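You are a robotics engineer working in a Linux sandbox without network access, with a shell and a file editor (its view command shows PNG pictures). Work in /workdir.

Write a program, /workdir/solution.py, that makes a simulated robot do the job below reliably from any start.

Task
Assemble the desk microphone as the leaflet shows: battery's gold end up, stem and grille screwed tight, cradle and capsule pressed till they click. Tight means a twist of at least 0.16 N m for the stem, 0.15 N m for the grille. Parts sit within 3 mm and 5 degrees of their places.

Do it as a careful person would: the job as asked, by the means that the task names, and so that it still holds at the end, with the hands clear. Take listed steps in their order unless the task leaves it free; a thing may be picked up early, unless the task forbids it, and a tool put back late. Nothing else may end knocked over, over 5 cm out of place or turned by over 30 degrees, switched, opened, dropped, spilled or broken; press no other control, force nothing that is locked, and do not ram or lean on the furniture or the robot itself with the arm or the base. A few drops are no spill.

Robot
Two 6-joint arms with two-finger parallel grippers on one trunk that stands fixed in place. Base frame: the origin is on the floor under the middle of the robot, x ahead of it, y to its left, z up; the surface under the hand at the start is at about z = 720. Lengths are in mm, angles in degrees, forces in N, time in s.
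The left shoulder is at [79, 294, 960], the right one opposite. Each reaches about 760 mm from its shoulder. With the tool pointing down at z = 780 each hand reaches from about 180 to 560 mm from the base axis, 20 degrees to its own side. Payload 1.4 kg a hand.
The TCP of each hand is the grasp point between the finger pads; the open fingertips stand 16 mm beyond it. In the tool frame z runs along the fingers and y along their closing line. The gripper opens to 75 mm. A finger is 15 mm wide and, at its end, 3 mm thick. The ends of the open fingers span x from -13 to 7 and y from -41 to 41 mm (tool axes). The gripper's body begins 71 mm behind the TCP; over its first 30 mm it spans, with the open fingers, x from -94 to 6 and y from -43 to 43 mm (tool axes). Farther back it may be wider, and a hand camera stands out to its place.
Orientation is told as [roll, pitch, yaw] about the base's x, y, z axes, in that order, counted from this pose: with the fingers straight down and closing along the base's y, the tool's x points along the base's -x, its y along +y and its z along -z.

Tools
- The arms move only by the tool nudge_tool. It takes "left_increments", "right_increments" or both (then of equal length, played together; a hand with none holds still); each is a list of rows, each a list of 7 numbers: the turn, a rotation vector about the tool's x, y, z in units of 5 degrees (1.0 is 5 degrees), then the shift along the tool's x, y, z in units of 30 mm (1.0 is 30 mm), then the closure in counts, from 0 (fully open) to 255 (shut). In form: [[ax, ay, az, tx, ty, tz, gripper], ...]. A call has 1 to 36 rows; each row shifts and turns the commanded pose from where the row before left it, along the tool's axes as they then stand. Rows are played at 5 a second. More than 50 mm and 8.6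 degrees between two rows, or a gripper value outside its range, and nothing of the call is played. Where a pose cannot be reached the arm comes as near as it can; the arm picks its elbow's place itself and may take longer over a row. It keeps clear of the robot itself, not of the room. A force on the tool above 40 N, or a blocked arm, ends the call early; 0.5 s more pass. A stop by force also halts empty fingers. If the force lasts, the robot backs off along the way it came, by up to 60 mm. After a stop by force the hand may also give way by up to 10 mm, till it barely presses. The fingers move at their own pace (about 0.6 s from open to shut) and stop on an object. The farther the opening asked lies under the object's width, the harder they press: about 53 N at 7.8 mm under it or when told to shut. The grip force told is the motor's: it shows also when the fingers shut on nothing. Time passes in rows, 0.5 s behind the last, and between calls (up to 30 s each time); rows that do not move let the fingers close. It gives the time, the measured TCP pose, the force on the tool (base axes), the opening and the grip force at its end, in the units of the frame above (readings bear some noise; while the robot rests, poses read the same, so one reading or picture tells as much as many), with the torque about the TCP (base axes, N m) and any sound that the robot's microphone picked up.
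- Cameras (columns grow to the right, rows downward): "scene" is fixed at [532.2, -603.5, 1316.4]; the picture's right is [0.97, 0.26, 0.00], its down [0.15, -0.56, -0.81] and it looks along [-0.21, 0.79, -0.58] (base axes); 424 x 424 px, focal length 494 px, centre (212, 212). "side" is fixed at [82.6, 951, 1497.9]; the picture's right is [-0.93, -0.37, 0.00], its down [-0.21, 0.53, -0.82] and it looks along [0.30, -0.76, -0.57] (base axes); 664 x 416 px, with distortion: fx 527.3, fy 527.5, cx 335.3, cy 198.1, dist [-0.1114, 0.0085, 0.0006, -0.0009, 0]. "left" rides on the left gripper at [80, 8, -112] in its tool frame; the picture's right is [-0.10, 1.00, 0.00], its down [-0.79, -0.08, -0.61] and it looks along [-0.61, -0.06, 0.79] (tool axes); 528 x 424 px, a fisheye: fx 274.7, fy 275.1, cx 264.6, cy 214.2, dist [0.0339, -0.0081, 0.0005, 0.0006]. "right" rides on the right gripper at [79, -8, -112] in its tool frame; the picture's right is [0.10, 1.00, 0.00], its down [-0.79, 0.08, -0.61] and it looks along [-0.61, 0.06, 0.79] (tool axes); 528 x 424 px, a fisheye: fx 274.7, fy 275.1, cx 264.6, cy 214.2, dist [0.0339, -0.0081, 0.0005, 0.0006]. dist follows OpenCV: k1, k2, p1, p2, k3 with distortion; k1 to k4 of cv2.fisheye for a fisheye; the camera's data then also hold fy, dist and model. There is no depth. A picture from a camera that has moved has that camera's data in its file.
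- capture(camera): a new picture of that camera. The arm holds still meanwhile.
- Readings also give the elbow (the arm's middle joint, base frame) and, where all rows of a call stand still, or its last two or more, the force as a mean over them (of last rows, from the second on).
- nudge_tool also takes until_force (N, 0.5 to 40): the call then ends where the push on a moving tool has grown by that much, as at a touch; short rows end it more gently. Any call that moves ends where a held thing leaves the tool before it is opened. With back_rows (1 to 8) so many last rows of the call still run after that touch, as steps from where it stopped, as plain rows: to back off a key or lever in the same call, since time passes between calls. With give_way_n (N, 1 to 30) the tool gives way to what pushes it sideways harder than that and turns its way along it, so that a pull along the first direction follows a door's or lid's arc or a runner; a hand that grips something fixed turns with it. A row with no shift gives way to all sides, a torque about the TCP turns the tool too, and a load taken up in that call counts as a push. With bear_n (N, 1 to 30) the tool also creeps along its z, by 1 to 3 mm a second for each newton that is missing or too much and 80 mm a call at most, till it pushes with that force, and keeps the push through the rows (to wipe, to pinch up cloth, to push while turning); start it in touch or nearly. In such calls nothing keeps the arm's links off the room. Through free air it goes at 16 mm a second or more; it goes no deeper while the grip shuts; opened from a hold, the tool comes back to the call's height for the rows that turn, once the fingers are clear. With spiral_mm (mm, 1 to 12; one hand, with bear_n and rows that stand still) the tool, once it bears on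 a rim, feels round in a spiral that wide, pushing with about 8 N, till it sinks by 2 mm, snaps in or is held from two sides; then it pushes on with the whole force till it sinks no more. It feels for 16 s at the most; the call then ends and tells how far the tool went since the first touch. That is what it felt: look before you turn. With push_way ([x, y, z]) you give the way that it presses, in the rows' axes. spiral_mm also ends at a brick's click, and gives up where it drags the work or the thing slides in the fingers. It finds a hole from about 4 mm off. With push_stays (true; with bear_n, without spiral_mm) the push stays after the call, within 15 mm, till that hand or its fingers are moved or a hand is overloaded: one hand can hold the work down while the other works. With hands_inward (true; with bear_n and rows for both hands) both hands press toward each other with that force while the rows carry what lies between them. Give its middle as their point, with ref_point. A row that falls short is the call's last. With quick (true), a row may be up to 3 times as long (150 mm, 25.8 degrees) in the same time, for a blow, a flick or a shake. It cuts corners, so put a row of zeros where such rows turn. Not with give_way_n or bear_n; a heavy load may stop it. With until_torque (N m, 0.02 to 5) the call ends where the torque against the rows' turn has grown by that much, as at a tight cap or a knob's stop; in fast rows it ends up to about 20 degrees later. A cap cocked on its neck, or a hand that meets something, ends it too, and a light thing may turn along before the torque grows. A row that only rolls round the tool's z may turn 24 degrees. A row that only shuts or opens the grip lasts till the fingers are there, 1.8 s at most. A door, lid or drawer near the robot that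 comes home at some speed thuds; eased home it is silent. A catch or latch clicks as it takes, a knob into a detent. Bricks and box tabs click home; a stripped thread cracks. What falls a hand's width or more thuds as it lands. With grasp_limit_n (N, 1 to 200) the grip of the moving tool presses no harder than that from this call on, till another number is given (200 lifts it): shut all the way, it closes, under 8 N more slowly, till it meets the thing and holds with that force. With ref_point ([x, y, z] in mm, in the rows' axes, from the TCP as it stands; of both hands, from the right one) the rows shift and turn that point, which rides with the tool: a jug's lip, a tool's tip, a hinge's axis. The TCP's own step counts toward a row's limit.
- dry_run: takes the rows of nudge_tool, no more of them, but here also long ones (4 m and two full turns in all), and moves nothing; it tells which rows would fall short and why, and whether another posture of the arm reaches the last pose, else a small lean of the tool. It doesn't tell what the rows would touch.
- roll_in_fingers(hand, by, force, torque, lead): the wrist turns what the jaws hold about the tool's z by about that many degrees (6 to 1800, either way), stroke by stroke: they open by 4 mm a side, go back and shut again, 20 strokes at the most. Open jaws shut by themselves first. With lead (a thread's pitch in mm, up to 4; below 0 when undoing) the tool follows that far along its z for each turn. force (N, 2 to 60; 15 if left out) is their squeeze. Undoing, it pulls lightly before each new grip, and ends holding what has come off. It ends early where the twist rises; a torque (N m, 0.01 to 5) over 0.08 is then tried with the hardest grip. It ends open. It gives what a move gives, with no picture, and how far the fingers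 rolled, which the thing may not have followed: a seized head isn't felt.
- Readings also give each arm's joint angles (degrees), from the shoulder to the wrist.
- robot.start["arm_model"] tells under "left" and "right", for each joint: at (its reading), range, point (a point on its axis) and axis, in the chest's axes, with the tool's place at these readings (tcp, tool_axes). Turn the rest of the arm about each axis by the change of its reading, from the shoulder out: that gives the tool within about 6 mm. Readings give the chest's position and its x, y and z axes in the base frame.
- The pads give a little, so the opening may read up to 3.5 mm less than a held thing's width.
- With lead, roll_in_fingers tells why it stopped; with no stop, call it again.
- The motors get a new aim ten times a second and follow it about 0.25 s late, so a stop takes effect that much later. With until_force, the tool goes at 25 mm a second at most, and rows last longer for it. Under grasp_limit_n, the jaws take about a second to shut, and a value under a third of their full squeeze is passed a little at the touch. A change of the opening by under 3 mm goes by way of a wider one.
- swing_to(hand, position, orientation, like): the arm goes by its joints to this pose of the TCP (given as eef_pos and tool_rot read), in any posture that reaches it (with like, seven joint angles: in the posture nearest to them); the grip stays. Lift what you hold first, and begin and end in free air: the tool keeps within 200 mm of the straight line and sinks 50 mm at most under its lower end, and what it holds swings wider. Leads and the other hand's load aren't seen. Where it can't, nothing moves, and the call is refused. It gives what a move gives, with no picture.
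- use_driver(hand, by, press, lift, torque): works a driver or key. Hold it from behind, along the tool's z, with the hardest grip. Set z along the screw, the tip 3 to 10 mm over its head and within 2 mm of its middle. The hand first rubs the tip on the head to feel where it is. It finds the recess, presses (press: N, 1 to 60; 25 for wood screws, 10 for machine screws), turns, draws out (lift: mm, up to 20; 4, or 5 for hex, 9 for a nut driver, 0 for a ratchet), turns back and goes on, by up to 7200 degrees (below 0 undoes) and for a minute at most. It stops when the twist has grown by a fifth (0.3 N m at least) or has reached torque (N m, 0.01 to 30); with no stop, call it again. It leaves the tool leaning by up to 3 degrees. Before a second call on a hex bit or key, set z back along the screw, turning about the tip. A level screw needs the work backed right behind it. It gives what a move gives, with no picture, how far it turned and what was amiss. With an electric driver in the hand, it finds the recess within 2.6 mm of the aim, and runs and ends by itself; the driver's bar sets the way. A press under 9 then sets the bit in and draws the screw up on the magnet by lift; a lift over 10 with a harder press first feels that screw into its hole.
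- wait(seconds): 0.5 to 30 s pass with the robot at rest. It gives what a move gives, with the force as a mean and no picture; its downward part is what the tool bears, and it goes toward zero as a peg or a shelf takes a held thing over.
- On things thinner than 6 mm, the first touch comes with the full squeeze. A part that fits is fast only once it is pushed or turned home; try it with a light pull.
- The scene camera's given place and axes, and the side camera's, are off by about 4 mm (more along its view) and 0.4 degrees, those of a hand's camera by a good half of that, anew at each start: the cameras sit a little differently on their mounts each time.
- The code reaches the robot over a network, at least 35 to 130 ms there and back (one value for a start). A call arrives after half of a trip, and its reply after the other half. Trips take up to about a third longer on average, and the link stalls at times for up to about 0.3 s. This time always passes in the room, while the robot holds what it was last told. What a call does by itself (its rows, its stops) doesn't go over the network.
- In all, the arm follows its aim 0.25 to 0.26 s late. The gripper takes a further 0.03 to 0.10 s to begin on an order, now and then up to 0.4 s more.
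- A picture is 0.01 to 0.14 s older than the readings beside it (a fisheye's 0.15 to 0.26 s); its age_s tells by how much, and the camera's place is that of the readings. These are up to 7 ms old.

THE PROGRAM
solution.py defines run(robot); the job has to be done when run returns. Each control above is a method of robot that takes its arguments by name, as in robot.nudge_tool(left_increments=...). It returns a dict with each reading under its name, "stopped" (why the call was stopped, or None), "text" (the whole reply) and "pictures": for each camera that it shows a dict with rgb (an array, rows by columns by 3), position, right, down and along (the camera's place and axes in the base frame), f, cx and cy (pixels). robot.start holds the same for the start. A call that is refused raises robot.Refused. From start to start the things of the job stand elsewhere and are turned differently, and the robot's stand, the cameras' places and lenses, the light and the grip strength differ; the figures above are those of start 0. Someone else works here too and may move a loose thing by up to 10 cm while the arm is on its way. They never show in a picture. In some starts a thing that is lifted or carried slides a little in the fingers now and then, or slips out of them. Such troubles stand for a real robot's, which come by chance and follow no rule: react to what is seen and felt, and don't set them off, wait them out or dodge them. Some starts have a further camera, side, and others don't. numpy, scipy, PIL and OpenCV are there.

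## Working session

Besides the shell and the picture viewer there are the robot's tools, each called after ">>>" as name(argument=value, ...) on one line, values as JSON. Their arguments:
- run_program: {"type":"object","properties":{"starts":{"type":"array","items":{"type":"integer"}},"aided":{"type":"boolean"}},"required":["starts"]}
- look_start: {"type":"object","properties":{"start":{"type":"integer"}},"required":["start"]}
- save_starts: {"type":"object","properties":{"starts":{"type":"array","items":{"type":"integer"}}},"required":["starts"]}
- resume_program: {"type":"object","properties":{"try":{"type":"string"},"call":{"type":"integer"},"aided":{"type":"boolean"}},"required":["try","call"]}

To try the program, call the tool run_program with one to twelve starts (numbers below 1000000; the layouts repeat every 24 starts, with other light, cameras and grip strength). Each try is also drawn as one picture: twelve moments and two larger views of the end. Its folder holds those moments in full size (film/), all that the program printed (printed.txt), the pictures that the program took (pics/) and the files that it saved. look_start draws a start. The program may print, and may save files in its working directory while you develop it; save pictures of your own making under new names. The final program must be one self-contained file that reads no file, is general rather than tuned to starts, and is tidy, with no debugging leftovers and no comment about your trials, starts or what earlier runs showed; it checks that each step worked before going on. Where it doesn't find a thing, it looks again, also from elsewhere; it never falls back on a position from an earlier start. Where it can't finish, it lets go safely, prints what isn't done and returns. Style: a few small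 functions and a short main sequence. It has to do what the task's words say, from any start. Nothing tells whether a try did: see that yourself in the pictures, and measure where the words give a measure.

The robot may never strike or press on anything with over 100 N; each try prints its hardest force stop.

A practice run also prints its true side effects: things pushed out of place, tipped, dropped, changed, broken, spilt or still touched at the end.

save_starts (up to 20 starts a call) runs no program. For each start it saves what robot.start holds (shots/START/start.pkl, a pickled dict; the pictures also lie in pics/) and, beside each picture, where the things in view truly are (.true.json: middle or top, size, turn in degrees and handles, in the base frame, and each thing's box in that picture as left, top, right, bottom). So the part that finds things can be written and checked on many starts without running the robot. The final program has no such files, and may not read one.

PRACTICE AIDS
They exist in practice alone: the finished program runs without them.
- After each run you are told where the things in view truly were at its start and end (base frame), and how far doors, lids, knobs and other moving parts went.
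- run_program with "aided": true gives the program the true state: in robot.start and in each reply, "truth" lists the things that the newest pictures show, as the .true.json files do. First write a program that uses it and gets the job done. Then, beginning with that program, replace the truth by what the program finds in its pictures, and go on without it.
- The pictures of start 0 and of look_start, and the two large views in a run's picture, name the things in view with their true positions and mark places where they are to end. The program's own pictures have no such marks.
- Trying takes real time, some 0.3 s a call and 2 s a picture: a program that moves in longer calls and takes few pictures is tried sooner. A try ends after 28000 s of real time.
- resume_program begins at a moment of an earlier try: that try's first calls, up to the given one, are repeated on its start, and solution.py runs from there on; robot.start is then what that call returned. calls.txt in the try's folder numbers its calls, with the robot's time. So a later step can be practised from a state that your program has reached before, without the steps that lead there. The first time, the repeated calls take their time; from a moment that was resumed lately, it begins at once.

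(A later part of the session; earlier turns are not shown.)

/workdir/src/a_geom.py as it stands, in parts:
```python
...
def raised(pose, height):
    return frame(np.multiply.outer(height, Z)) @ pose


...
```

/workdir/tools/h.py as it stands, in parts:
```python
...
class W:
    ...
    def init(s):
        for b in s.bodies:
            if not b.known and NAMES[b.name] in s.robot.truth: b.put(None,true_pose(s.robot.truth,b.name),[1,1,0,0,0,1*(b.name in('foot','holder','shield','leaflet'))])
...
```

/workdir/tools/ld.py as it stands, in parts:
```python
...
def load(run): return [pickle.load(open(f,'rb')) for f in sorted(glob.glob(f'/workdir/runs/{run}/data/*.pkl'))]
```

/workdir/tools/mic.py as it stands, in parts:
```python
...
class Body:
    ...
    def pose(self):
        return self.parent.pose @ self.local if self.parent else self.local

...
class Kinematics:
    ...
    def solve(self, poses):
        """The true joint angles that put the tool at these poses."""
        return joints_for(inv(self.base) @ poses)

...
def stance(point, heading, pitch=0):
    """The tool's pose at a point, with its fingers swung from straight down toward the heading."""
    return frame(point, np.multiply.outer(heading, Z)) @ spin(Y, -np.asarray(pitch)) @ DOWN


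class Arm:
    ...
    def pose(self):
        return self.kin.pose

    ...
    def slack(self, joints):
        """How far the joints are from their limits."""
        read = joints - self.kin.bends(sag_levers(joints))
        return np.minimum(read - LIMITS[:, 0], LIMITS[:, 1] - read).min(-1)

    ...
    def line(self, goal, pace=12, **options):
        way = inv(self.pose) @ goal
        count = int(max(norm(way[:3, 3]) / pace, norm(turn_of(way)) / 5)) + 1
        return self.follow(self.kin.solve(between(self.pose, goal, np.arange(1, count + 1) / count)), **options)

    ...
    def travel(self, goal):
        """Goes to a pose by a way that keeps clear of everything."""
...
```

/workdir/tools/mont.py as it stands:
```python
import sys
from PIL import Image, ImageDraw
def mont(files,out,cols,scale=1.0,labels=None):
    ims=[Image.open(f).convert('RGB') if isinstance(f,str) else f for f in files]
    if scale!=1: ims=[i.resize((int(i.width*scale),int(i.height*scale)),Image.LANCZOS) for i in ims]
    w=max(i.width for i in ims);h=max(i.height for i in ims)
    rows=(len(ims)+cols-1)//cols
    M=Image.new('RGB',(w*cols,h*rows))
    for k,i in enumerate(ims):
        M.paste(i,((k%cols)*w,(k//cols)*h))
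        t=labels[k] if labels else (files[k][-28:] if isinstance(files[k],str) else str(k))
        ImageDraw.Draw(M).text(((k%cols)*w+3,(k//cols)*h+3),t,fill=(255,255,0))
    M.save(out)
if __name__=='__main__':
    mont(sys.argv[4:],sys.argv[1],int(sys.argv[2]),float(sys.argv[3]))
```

View /workdir/view/b.png

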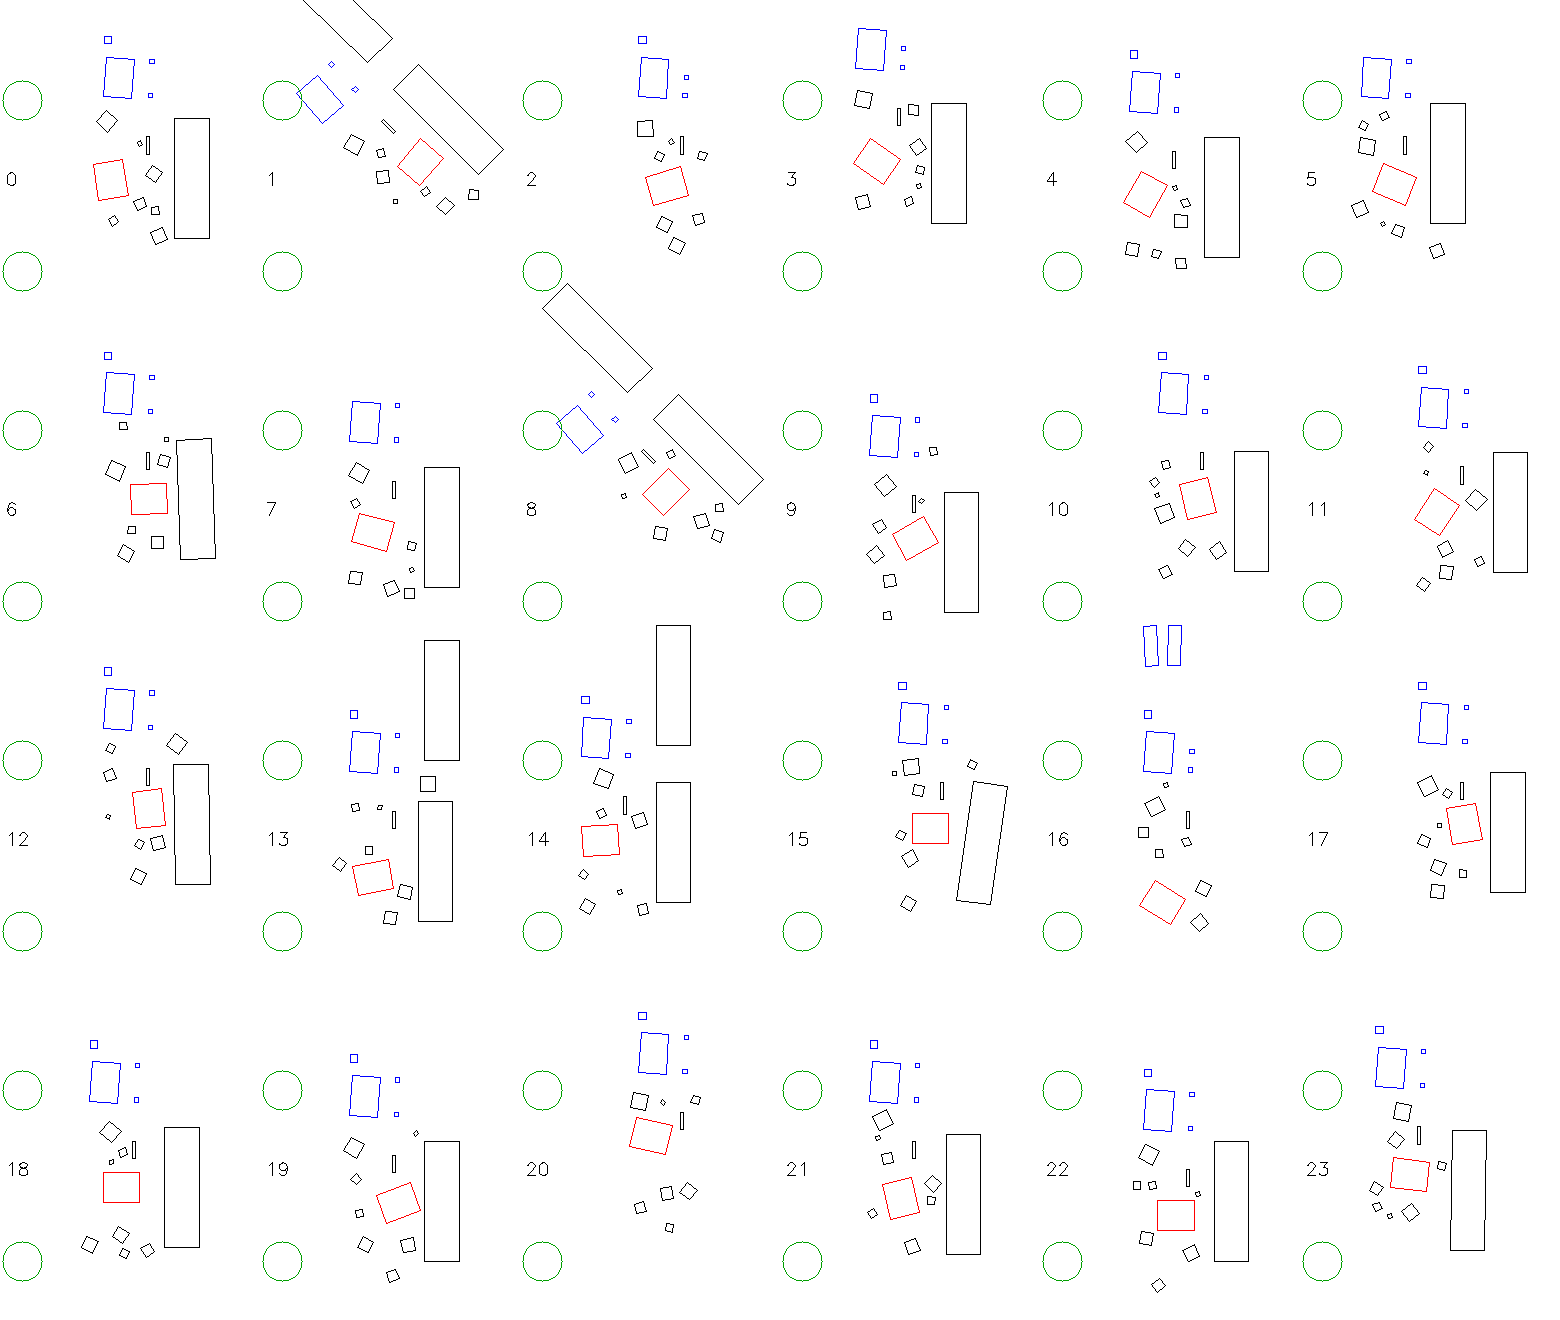

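View /workdir/view/a.png

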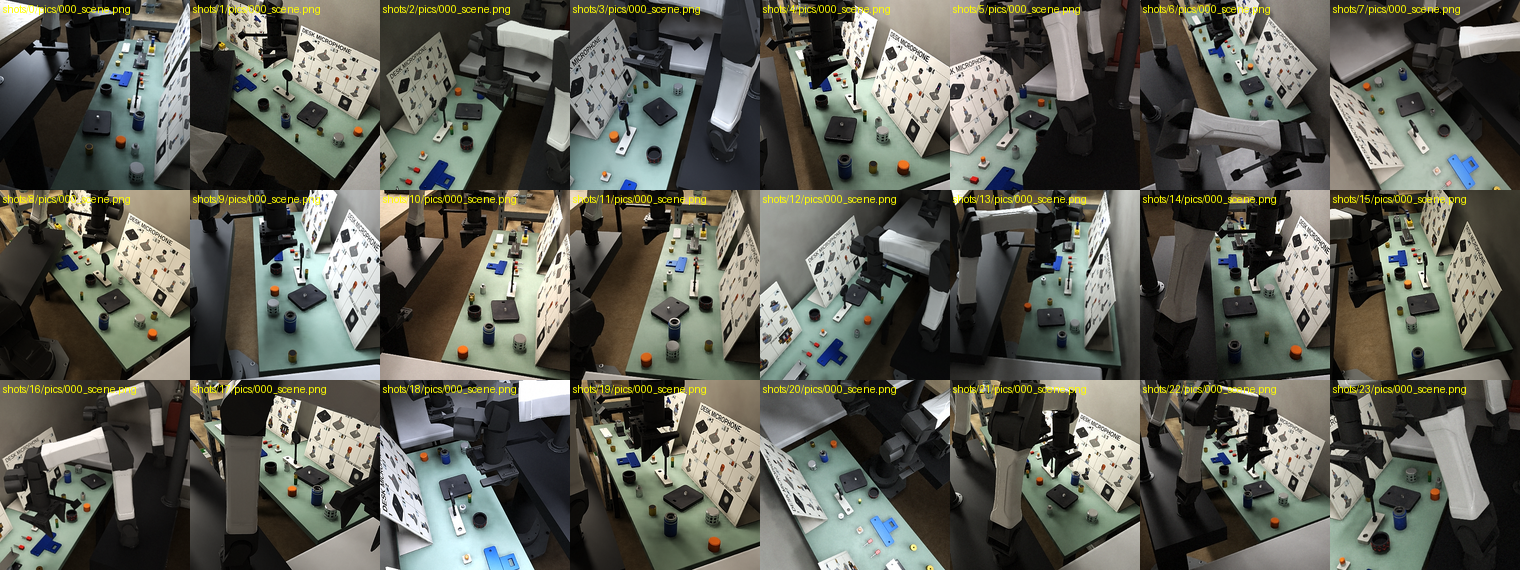

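```bash
cd /workdir; cat > solution.py <<'E'
import sys; sys.path.insert(0,'/workdir/tools')
from h import *
def run(robot):
    w=W(robot); L,R=w.arms; D=[]
    def snap(a):
        r=w.robot.capture(camera=a.side);D.append(dict(side=a.side,r={k:v for k,v in a.reading.items() if k not in('pictures','truth')},pic=r['pictures'][a.side],truth=r['truth']))
    for a in w.arms: a.line(raised(a.pose,max(5,1070-a.pose[2,3])),pace=30)
    for a,p,h,pi in((L,(370,200,1070),-10,-15),(R,(370,-170,1070),10,-15),(L,(400,330,1070),0,0),(R,(430,-60,1070),15,0)):
        a.travel(stance(p,h,pi));snap(a)
    w.init();R.travel(R.rest)
    for a,p,h,pi in((L,(370,180,960),-30,-10),(L,L.rest[:3,3],0,0),(R,(370,-100,960),30,-10)):
        try: a.travel(stance(p,h,pi));snap(a)
        except Trouble as e: print(e)
    st={k:v for k,v in robot.start.items()}
    st['pictures']={k:{q:x for q,x in v.items() if q!='rgb'} for k,v in st['pictures'].items()}
    pickle.dump((st,D),open('survey.pkl','wb'))
E
```

```text
(no output)
```

>>> run_program(starts=[24,25,26], aided=true)

```text
start 24: the program crashed; ended at 3 s after 4 calls; force stops 0; side effects: none; picture: runs/024_start24/film.png
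truly, at the start (base frame, mm): cast foot middle [370.0, 21.0, 735.0], turned 9.0 degrees; microphone body middle [522.0, 40.0, 755.0], turned 146.0 degrees; battery middle [473.0, 147.0, 745.0], turned 119.0 degrees; foam sleeve middle [474.0, -63.0, 736.0], turned 23.0 degrees; pop shield middle [500.0, 141.0, 812.0], turned -90.0 degrees; stem middle [526.0, -87.0, 744.0], turned -177.0 degrees; shock cradle middle [357.0, 227.0, 740.0], turned -133.0 degrees; capsule middle [379.0, -123.0, 736.0], turned 34.0 degrees; grille middle [539.0, -176.0, 743.0], turned -158.0 degrees; link plug middle [510.0, 315.0, 740.0], turned -90.0 degrees; camera bracket middle [400.0, 377.0, 725.0], turned -94.0 degrees; lock pin middle [514.0, 380.0, 727.0], turned -90.0 degrees; leaflet middle [654.0, 26.0, 867.0], turned -90.0 degrees; lock pin middle [514.0, 435.0, 727.0], turned -90.0 degrees; thumb nut middle [361.0, 510.0, 733.0], turned -90.0 degrees
truly, at the end (base frame, mm): cast foot middle [370.0, 21.0, 735.0], turned 9.0 degrees; microphone body middle [522.0, 40.0, 755.0], turned 146.0 degrees; battery middle [473.0, 147.0, 745.0], turned 119.0 degrees; foam sleeve middle [474.0, -63.0, 736.0], turned 23.0 degrees; pop shield middle [500.0, 141.0, 812.0], turned -90.0 degrees; stem middle [526.0, -87.0, 744.0], turned -177.0 degrees; shock cradle middle [357.0, 227.0, 740.0], turned -133.0 degrees; capsule middle [379.0, -123.0, 736.0], turned 34.0 degrees; grille middle [539.0, -176.0, 743.0], turned -158.0 degrees; link plug middle [510.0, 315.0, 740.0], turned -90.0 degrees; camera bracket middle [400.0, 377.0, 725.0], turned -94.0 degrees; lock pin middle [514.0, 380.0, 727.0], turned -90.0 degrees; leaflet middle [654.0, 26.0, 867.0], turned -90.0 degrees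; lock pin middle [514.0, 435.0, 727.0], turned -90.0 degrees; thumb nut middle [361.0, 510.0, 733.0], turned -90.0 degrees
  [1] left hand out of reach, approached as far as the arm can: row 3 (row 3: joint 4 at its end (1 is at the shoulder); short by 20.0 mm and 0.0 degrees)
  [2] right hand out of reach, approached as far as the arm can: row 3 (row 3: joint 4 at its end (1 is at the shoulder); short by 10.0 mm and 0.0 degrees)
  [3] left hand out of reach, approached as far as the arm can: row 1 (row 1: joint 4 at its end (1 is at the shoulder); short by 6.0 mm and 1.0 degrees)
Traceback (most recent call last):
  File "solution.py", line 9, in run
    a.travel(stance(p,h,pi));snap(a)
    ~~~~~~~~^^^^^^^^^^^^^^^^
  File "/workdir/tools/mic.py", line 670, in travel
    return self.settle(goal, 2.0, 2)
           ~~~~~~~~~~~^^^^^^^^^^^^^^
  File "/workdir/tools/mic.py", line 628, in settle
    self.line(goal)
    ~~~~~~~~~^^^^^^
  File "/workdir/tools/mic.py", line 620, in line
    return self.follow(self.kin.solve(between(self.pose, goal, np.arange(1, count + 1) / count)), **options)
           ~~~~~~~~~~~^^^^^^^^^^^^^^^^^^^^^^^^^^^^^^^^^^^^^^^^^^^^^^^^^^^^^^^^^^^^^^^^^^^^^^^^^^^^^^^^^^^^^^
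  File "/workdir/tools/mic.py", line 612, in follow
    reply = self.play(steps[first:first + 36], **options)
  File "/workdir/tools/mic.py", line 603, in play
    reply = self.robot.nudge_tool(**{f"{self.side}_increments": np.array(rows).tolist()}, **options)
  File "/workdir/tools/h.py", line 15, in f
    r=getattr(s._r,k)(**a); s.n+=1; s.note(r)
Refused: row 5 steps farther than a row can; nothing moved

start 25: the program crashed; ended at 3 s after 4 calls; force stops 0; side effects: none; picture: runs/024_start25/film.png
truly, at the start (base frame, mm): cast foot middle [543.0, 82.0, 735.0], turned -40.0 degrees; microphone body middle [414.0, 32.0, 755.0], turned -85.0 degrees; battery middle [456.0, -56.0, 745.0], turned -84.0 degrees; foam sleeve middle [730.0, -31.0, 736.0], turned -95.0 degrees; pop shield middle [431.0, 206.0, 812.0], turned -45.0 degrees; stem middle [406.0, 113.0, 744.0], turned 105.0 degrees; shock cradle middle [312.0, 143.0, 740.0], turned 151.0 degrees; capsule middle [562.0, -21.0, 736.0], turned 38.0 degrees; grille middle [631.0, -70.0, 743.0], turned 46.0 degrees; link plug middle [315.0, 336.0, 740.0], turned -45.0 degrees; camera bracket middle [193.0, 302.0, 725.0], turned -49.0 degrees; lock pin middle [271.0, 385.0, 727.0], turned -45.0 degrees; lock pin middle [233.0, 424.0, 727.0], turned -45.0 degrees; leaflet middle [642.0, 232.0, 867.0], turned -45.0 degrees
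truly, at the end (base frame, mm): cast foot middle [543.0, 82.0, 735.0], turned -40.0 degrees; microphone body middle [414.0, 32.0, 755.0], turned -85.0 degrees; battery middle [456.0, -56.0, 745.0], turned -84.0 degrees; foam sleeve middle [730.0, -31.0, 736.0], turned -95.0 degrees; pop shield middle [431.0, 206.0, 812.0], turned -45.0 degrees; stem middle [406.0, 113.0, 744.0], turned 105.0 degrees; shock cradle middle [312.0, 143.0, 740.0], turned 151.0 degrees; capsule middle [562.0, -21.0, 736.0], turned 38.0 degrees; grille middle [631.0, -70.0, 743.0], turned 46.0 degrees; link plug middle [315.0, 336.0, 740.0], turned -45.0 degrees; camera bracket middle [193.0, 302.0, 725.0], turned -49.0 degrees; lock pin middle [271.0, 385.0, 727.0], turned -45.0 degrees; lock pin middle [233.0, 424.0, 727.0], turned -45.0 degrees; leaflet middle [642.0, 232.0, 867.0], turned -45.0 degrees
  [1] left hand out of reach, approached as far as the arm can: row 2 (row 2: joint 4 at its end (1 is at the shoulder); short by 14.0 mm and 0.0 degrees)
  [2] right hand out of reach, approached as far as the arm can: row 3 (row 3: joint 4 at its end (1 is at the shoulder); short by 25.0 mm and 0.0 degrees)
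  [3] left hand out of reach, approached as far as the arm can: row 1 (row 1: joint 4 at its end (1 is at the shoulder); short by 4.0 mm and 0.0 degrees)
Traceback (most recent call last):
  File "solution.py", line 9, in run
    a.travel(stance(p,h,pi));snap(a)
    ~~~~~~~~^^^^^^^^^^^^^^^^
  File "/workdir/tools/mic.py", line 670, in travel
    return self.settle(goal, 2.0, 2)
           ~~~~~~~~~~~^^^^^^^^^^^^^^
  File "/workdir/tools/mic.py", line 628, in settle
    self.line(goal)
    ~~~~~~~~~^^^^^^
  File "/workdir/tools/mic.py", line 620, in line
    return self.follow(self.kin.solve(between(self.pose, goal, np.arange(1, count + 1) / count)), **options)
           ~~~~~~~~~~~^^^^^^^^^^^^^^^^^^^^^^^^^^^^^^^^^^^^^^^^^^^^^^^^^^^^^^^^^^^^^^^^^^^^^^^^^^^^^^^^^^^^^^
  File "/workdir/tools/mic.py", line 612, in follow
    reply = self.play(steps[first:first + 36], **options)
  File "/workdir/tools/mic.py", line 603, in play
    reply = self.robot.nudge_tool(**{f"{self.side}_increments": np.array(rows).tolist()}, **options)
  File "/workdir/tools/h.py", line 15, in f
    r=getattr(s._r,k)(**a); s.n+=1; s.note(r)
Refused: row 9 steps farther than a row can; nothing moved

start 26: the program crashed; ended at 3 s after 4 calls; force stops 0; side effects: none; picture: runs/024_start26/film.png
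truly, at the start (base frame, mm): cast foot middle [497.0, -2.0, 735.0], turned -73.0 degrees; microphone body middle [488.0, -136.0, 755.0], turned 68.0 degrees; battery middle [512.0, 154.0, 745.0], turned 121.0 degrees; foam sleeve middle [608.0, -117.0, 736.0], turned 104.0 degrees; pop shield middle [550.0, 141.0, 812.0], turned -90.0 degrees; stem middle [621.0, 105.0, 744.0], turned -16.0 degrees; shock cradle middle [421.0, 199.0, 740.0], turned 3.0 degrees; capsule middle [471.0, 102.0, 736.0], turned -112.0 degrees; grille middle [531.0, -211.0, 743.0], turned 154.0 degrees; camera bracket middle [450.0, 377.0, 725.0], turned -94.0 degrees; link plug middle [560.0, 315.0, 740.0], turned -90.0 degrees; lock pin middle [564.0, 380.0, 727.0], turned -90.0 degrees; thumb nut middle [411.0, 510.0, 733.0], turned -90.0 degrees; lock pin middle [564.0, 435.0, 727.0], turned -90.0 degrees; leaflet middle [719.0, 10.0, 867.0], turned -90.0 degrees
truly, at the end (base frame, mm): cast foot middle [497.0, -2.0, 735.0], turned -73.0 degrees; microphone body middle [488.0, -136.0, 755.0], turned 68.0 degrees; battery middle [512.0, 154.0, 745.0], turned 121.0 degrees; foam sleeve middle [608.0, -117.0, 736.0], turned 104.0 degrees; pop shield middle [550.0, 141.0, 812.0], turned -90.0 degrees; stem middle [621.0, 105.0, 744.0], turned -16.0 degrees; shock cradle middle [421.0, 199.0, 740.0], turned 3.0 degrees; capsule middle [471.0, 102.0, 736.0], turned -112.0 degrees; grille middle [531.0, -211.0, 743.0], turned 154.0 degrees; camera bracket middle [450.0, 377.0, 725.0], turned -94.0 degrees; link plug middle [560.0, 315.0, 740.0], turned -90.0 degrees; lock pin middle [564.0, 380.0, 727.0], turned -90.0 degrees; thumb nut middle [411.0, 510.0, 733.0], turned -90.0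 degrees; lock pin middle [564.0, 435.0, 727.0], turned -90.0 degrees
  [1] left hand out of reach, approached as far as the arm can: row 3 (row 3: joint 4 at its end (1 is at the shoulder); short by 17.0 mm and 0.0 degrees)
  [2] right hand out of reach, approached as far as the arm can: row 3 (row 3: joint 4 at its end (1 is at the shoulder); short by 9.0 mm and 0.0 degrees)
  [3] left hand out of reach, approached as far as the arm can: row 1 (row 1: joint 4 at its end (1 is at the shoulder); short by 7.0 mm and 1.0 degrees)
Traceback (most recent call last):
  File "solution.py", line 9, in run
    a.travel(stance(p,h,pi));snap(a)
    ~~~~~~~~^^^^^^^^^^^^^^^^
  File "/workdir/tools/mic.py", line 670, in travel
    return self.settle(goal, 2.0, 2)
           ~~~~~~~~~~~^^^^^^^^^^^^^^
  File "/workdir/tools/mic.py", line 628, in settle
    self.line(goal)
    ~~~~~~~~~^^^^^^
  File "/workdir/tools/mic.py", line 620, in line
    return self.follow(self.kin.solve(between(self.pose, goal, np.arange(1, count + 1) / count)), **options)
           ~~~~~~~~~~~^^^^^^^^^^^^^^^^^^^^^^^^^^^^^^^^^^^^^^^^^^^^^^^^^^^^^^^^^^^^^^^^^^^^^^^^^^^^^^^^^^^^^^
  File "/workdir/tools/mic.py", line 612, in follow
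    reply = self.play(steps[first:first + 36], **options)
  File "/workdir/tools/mic.py", line 603, in play
    reply = self.robot.nudge_tool(**{f"{self.side}_increments": np.array(rows).tolist()}, **options)
  File "/workdir/tools/h.py", line 15, in f
    r=getattr(s._r,k)(**a); s.n+=1; s.note(r)
Refused: row 5 steps farther than a row can; nothing moved
```

```bash
cd /workdir; ls runs | tail -3; python3 tools/mont.py view/a.png 4 0.75 $(ls runs/*_start25/pics/*.png | grep -v 000_)
```

```text
024_start24
024_start25
024_start26Traceback (most recent call last):
  File "/workdir/tools/mont.py", line 15, in <module>
    mont(sys.argv[4:],sys.argv[1],int(sys.argv[2]),float(sys.argv[3]))
    ~~~~^^^^^^^^^^^^^^^^^^^^^^^^^^^^^^^^^^^^^^^^^^^^^^^^^^^^^^^^^^^^^^
  File "/workdir/tools/mont.py", line 6, in mont
    w=max(i.width for i in ims);h=max(i.height for i in ims)
ValueError: max() iterable argument is empty
```

View /workdir/view/a.png

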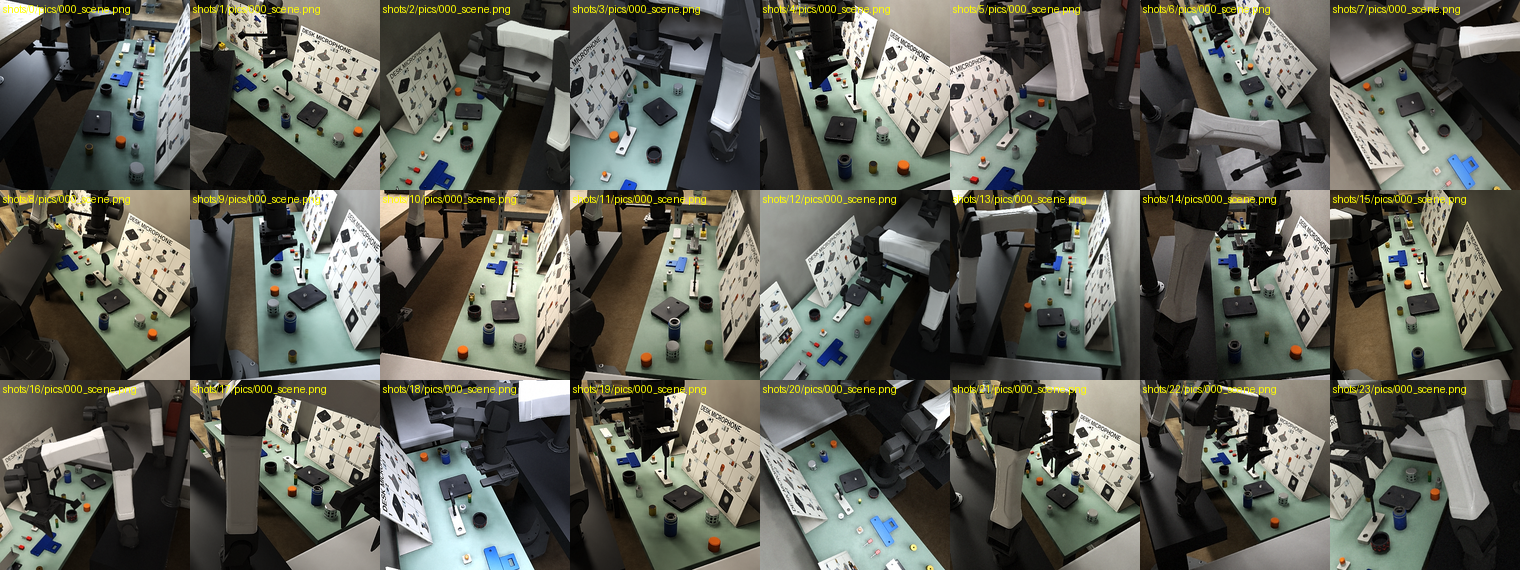

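```bash
cd /workdir; cat > tools/t16.py <<'E'
import sys; sys.path.insert(0,'/workdir/tools')
from h import *
class Fake:
    def __init__(s,st): s.start=st; s.Refused=Exception
w=W(Fake(pickle.load(open('/workdir/shots/23/start.pkl','rb'))));L,R=w.arms;w.arms=[L]
zs=np.arange(800,1300,5.)
print('pitch',list(range(100,560,50)))
for p in(-30,-20,-10,0,10,20,30):
    out=[]
    for r in range(100,560,50):
        c=stance(np.c_[zs*0+60+r,zs*0+300,zs],0*zs,p);ok=L.slack(L.kin.solve(c))>4
        out.append(int(zs[ok].max()) if ok.any() else 0)
    print(p,out)
for s in range(24):
    st=pickle.load(open(f'/workdir/shots/{s}/start.pkl','rb'));print(s,st['left_eef_pos'],st['left_tool_rot'],st['right_eef_pos'],st['right_tool_rot'])
E
python3 tools/t16.py; grep -n "stance\|SURV\|10[0-9][0-9]" runs/004_start7/solution.py | head
```

```text
pitch [100, 150, 200, 250, 300, 350, 400, 450, 500, 550]
-30 [940, 930, 915, 885, 840, 0, 0, 0, 0, 0]
-20 [950, 955, 950, 935, 905, 855, 0, 0, 0, 0]
-10 [965, 980, 980, 975, 955, 925, 875, 0, 0, 0]
0 [985, 1005, 1015, 1015, 1005, 985, 950, 890, 0, 0]
10 [1000, 1030, 1050, 1055, 1050, 1040, 1015, 970, 895, 0]
20 [1025, 1065, 1085, 1095, 1100, 1090, 1070, 1040, 985, 880]
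30 [1055, 1100, 1130, 1140, 1145, 1145, 1130, 1100, 1055, 985]
0 [334.9, 208.4, 958.5] [0.1, 0.1, -0.1] [315.7, -109.0, 958.3] [-0.2, -0.1, 0.1]
1 [332.9, 213.1, 958.4] [0.1, 0.0, 0.0] [281.7, -434.8, 1018.8] [-0.6, -0.2, -0.1]
2 [278.9, 183.2, 1008.4] [-0.2, 0.1, 0.0] [275.8, -443.3, 1017.7] [-0.8, -0.2, -0.1]
3 [271.3, 195.5, 1029.0] [0.3, -0.1, -0.1] [300.2, -394.4, 956.1] [-0.6, 0.3, 0.0]
4 [312.3, 120.2, 958.8] [0.0, -0.1, -0.2] [262.2, -77.4, 990.9] [-0.3, -0.1, 0.1]
5 [306.3, 134.6, 1009.9] [0.0, -0.2, -0.1] [302.4, -141.2, 958.4] [0.2, 0.1, -0.2]
6 [345.8, 242.9, 960.8] [-0.3, 0.1, 0.0] [290.8, -418.8, 981.8] [-0.8, 0.0, -0.2]
7 [265.8, 58.6, 959.0] [-0.2, 0.2, -0.2] [239.0, -487.1, 1000.3] [-0.8, 0.0, -0.4]
8 [341.1, 200.6, 959.2] [-0.5, -0.4, 0.1] [291.5, -415.3, 955.5] [-0.7, 0.1, -0.1]
9 [311.0, 119.7, 1002.7] [-0.2, 0.1, -0.1] [295.2, -155.2, 983.8] [0.1, 0.1, 0.0]
10 [335.9, 208.0, 958.6] [0.1, 0.0, 0.0] [273.7, -443.9, 993.2] [-0.8, 0.1, -0.1]
11 [351.5, 178.2, 958.4] [-0.2, 0.2, 0.0] [271.9, -452.5, 957.4] [-0.6, -0.1, 0.0]
12 [290.5, 265.9, 1008.6] [-0.4, 0.1, 0.0] [301.0, -394.0, 954.2] [-0.7, 0.2, -0.2]
13 [353.9, 176.4, 959.0] [0.2, -0.1, 0.0] [298.5, -148.1, 1022.0] [0.4, 0.0, -0.1]
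14 [327.5, 220.4, 984.4] [-0.7, -0.5, -0.1] [270.0, -40.9, 959.0] [0.6, -0.1, 0.0]
15 [321.2, 228.9, 958.4] [-0.2, 0.2, 0.1] [266.0, -61.1, 958.4] [0.0, 0.0, 0.0]
16 [273.7, 444.7, 977.0] [0.8, 0.0, 0.0] [328.8, -217.7, 958.5] [0.2, 0.2, -0.1]
17 [329.4, 216.0, 989.4] [-0.5, 0.1, 0.0] [282.8, -428.1, 957.4] [-0.1, -0.1, 0.0]
18 [298.4, 148.4, 992.4] [0.5, 0.5, -0.1] [344.7, -192.6, 958.4] [0.4, -0.1, 0.0]
19 [322.8, 88.3, 958.1] [0.3, 0.0, 0.0] [287.1, -169.8, 993.2] [0.2, 0.1, -0.1]
20 [274.4, 285.3, 958.4] [0.6, 0.0, 0.2] [270.9, -35.1, 996.4] [0.0, 0.0, 0.1]
21 [317.2, 106.2, 958.7] [0.2, -0.2, -0.1] [315.0, -109.4, 958.5] [0.2, 0.0, 0.0]
22 [323.9, 77.4, 958.5] [-0.4, 0.4, 0.0] [326.9, -223.7, 958.5] [0.4, -0.5, -0.1]
23 [357.2, 168.6, 958.5] [-0.4, -0.1, 0.0] [309.4, -123.7, 958.6] [0.3, 0.0, 0.0]
25:    go('left',[300,330,1000],[0,0,0])
```

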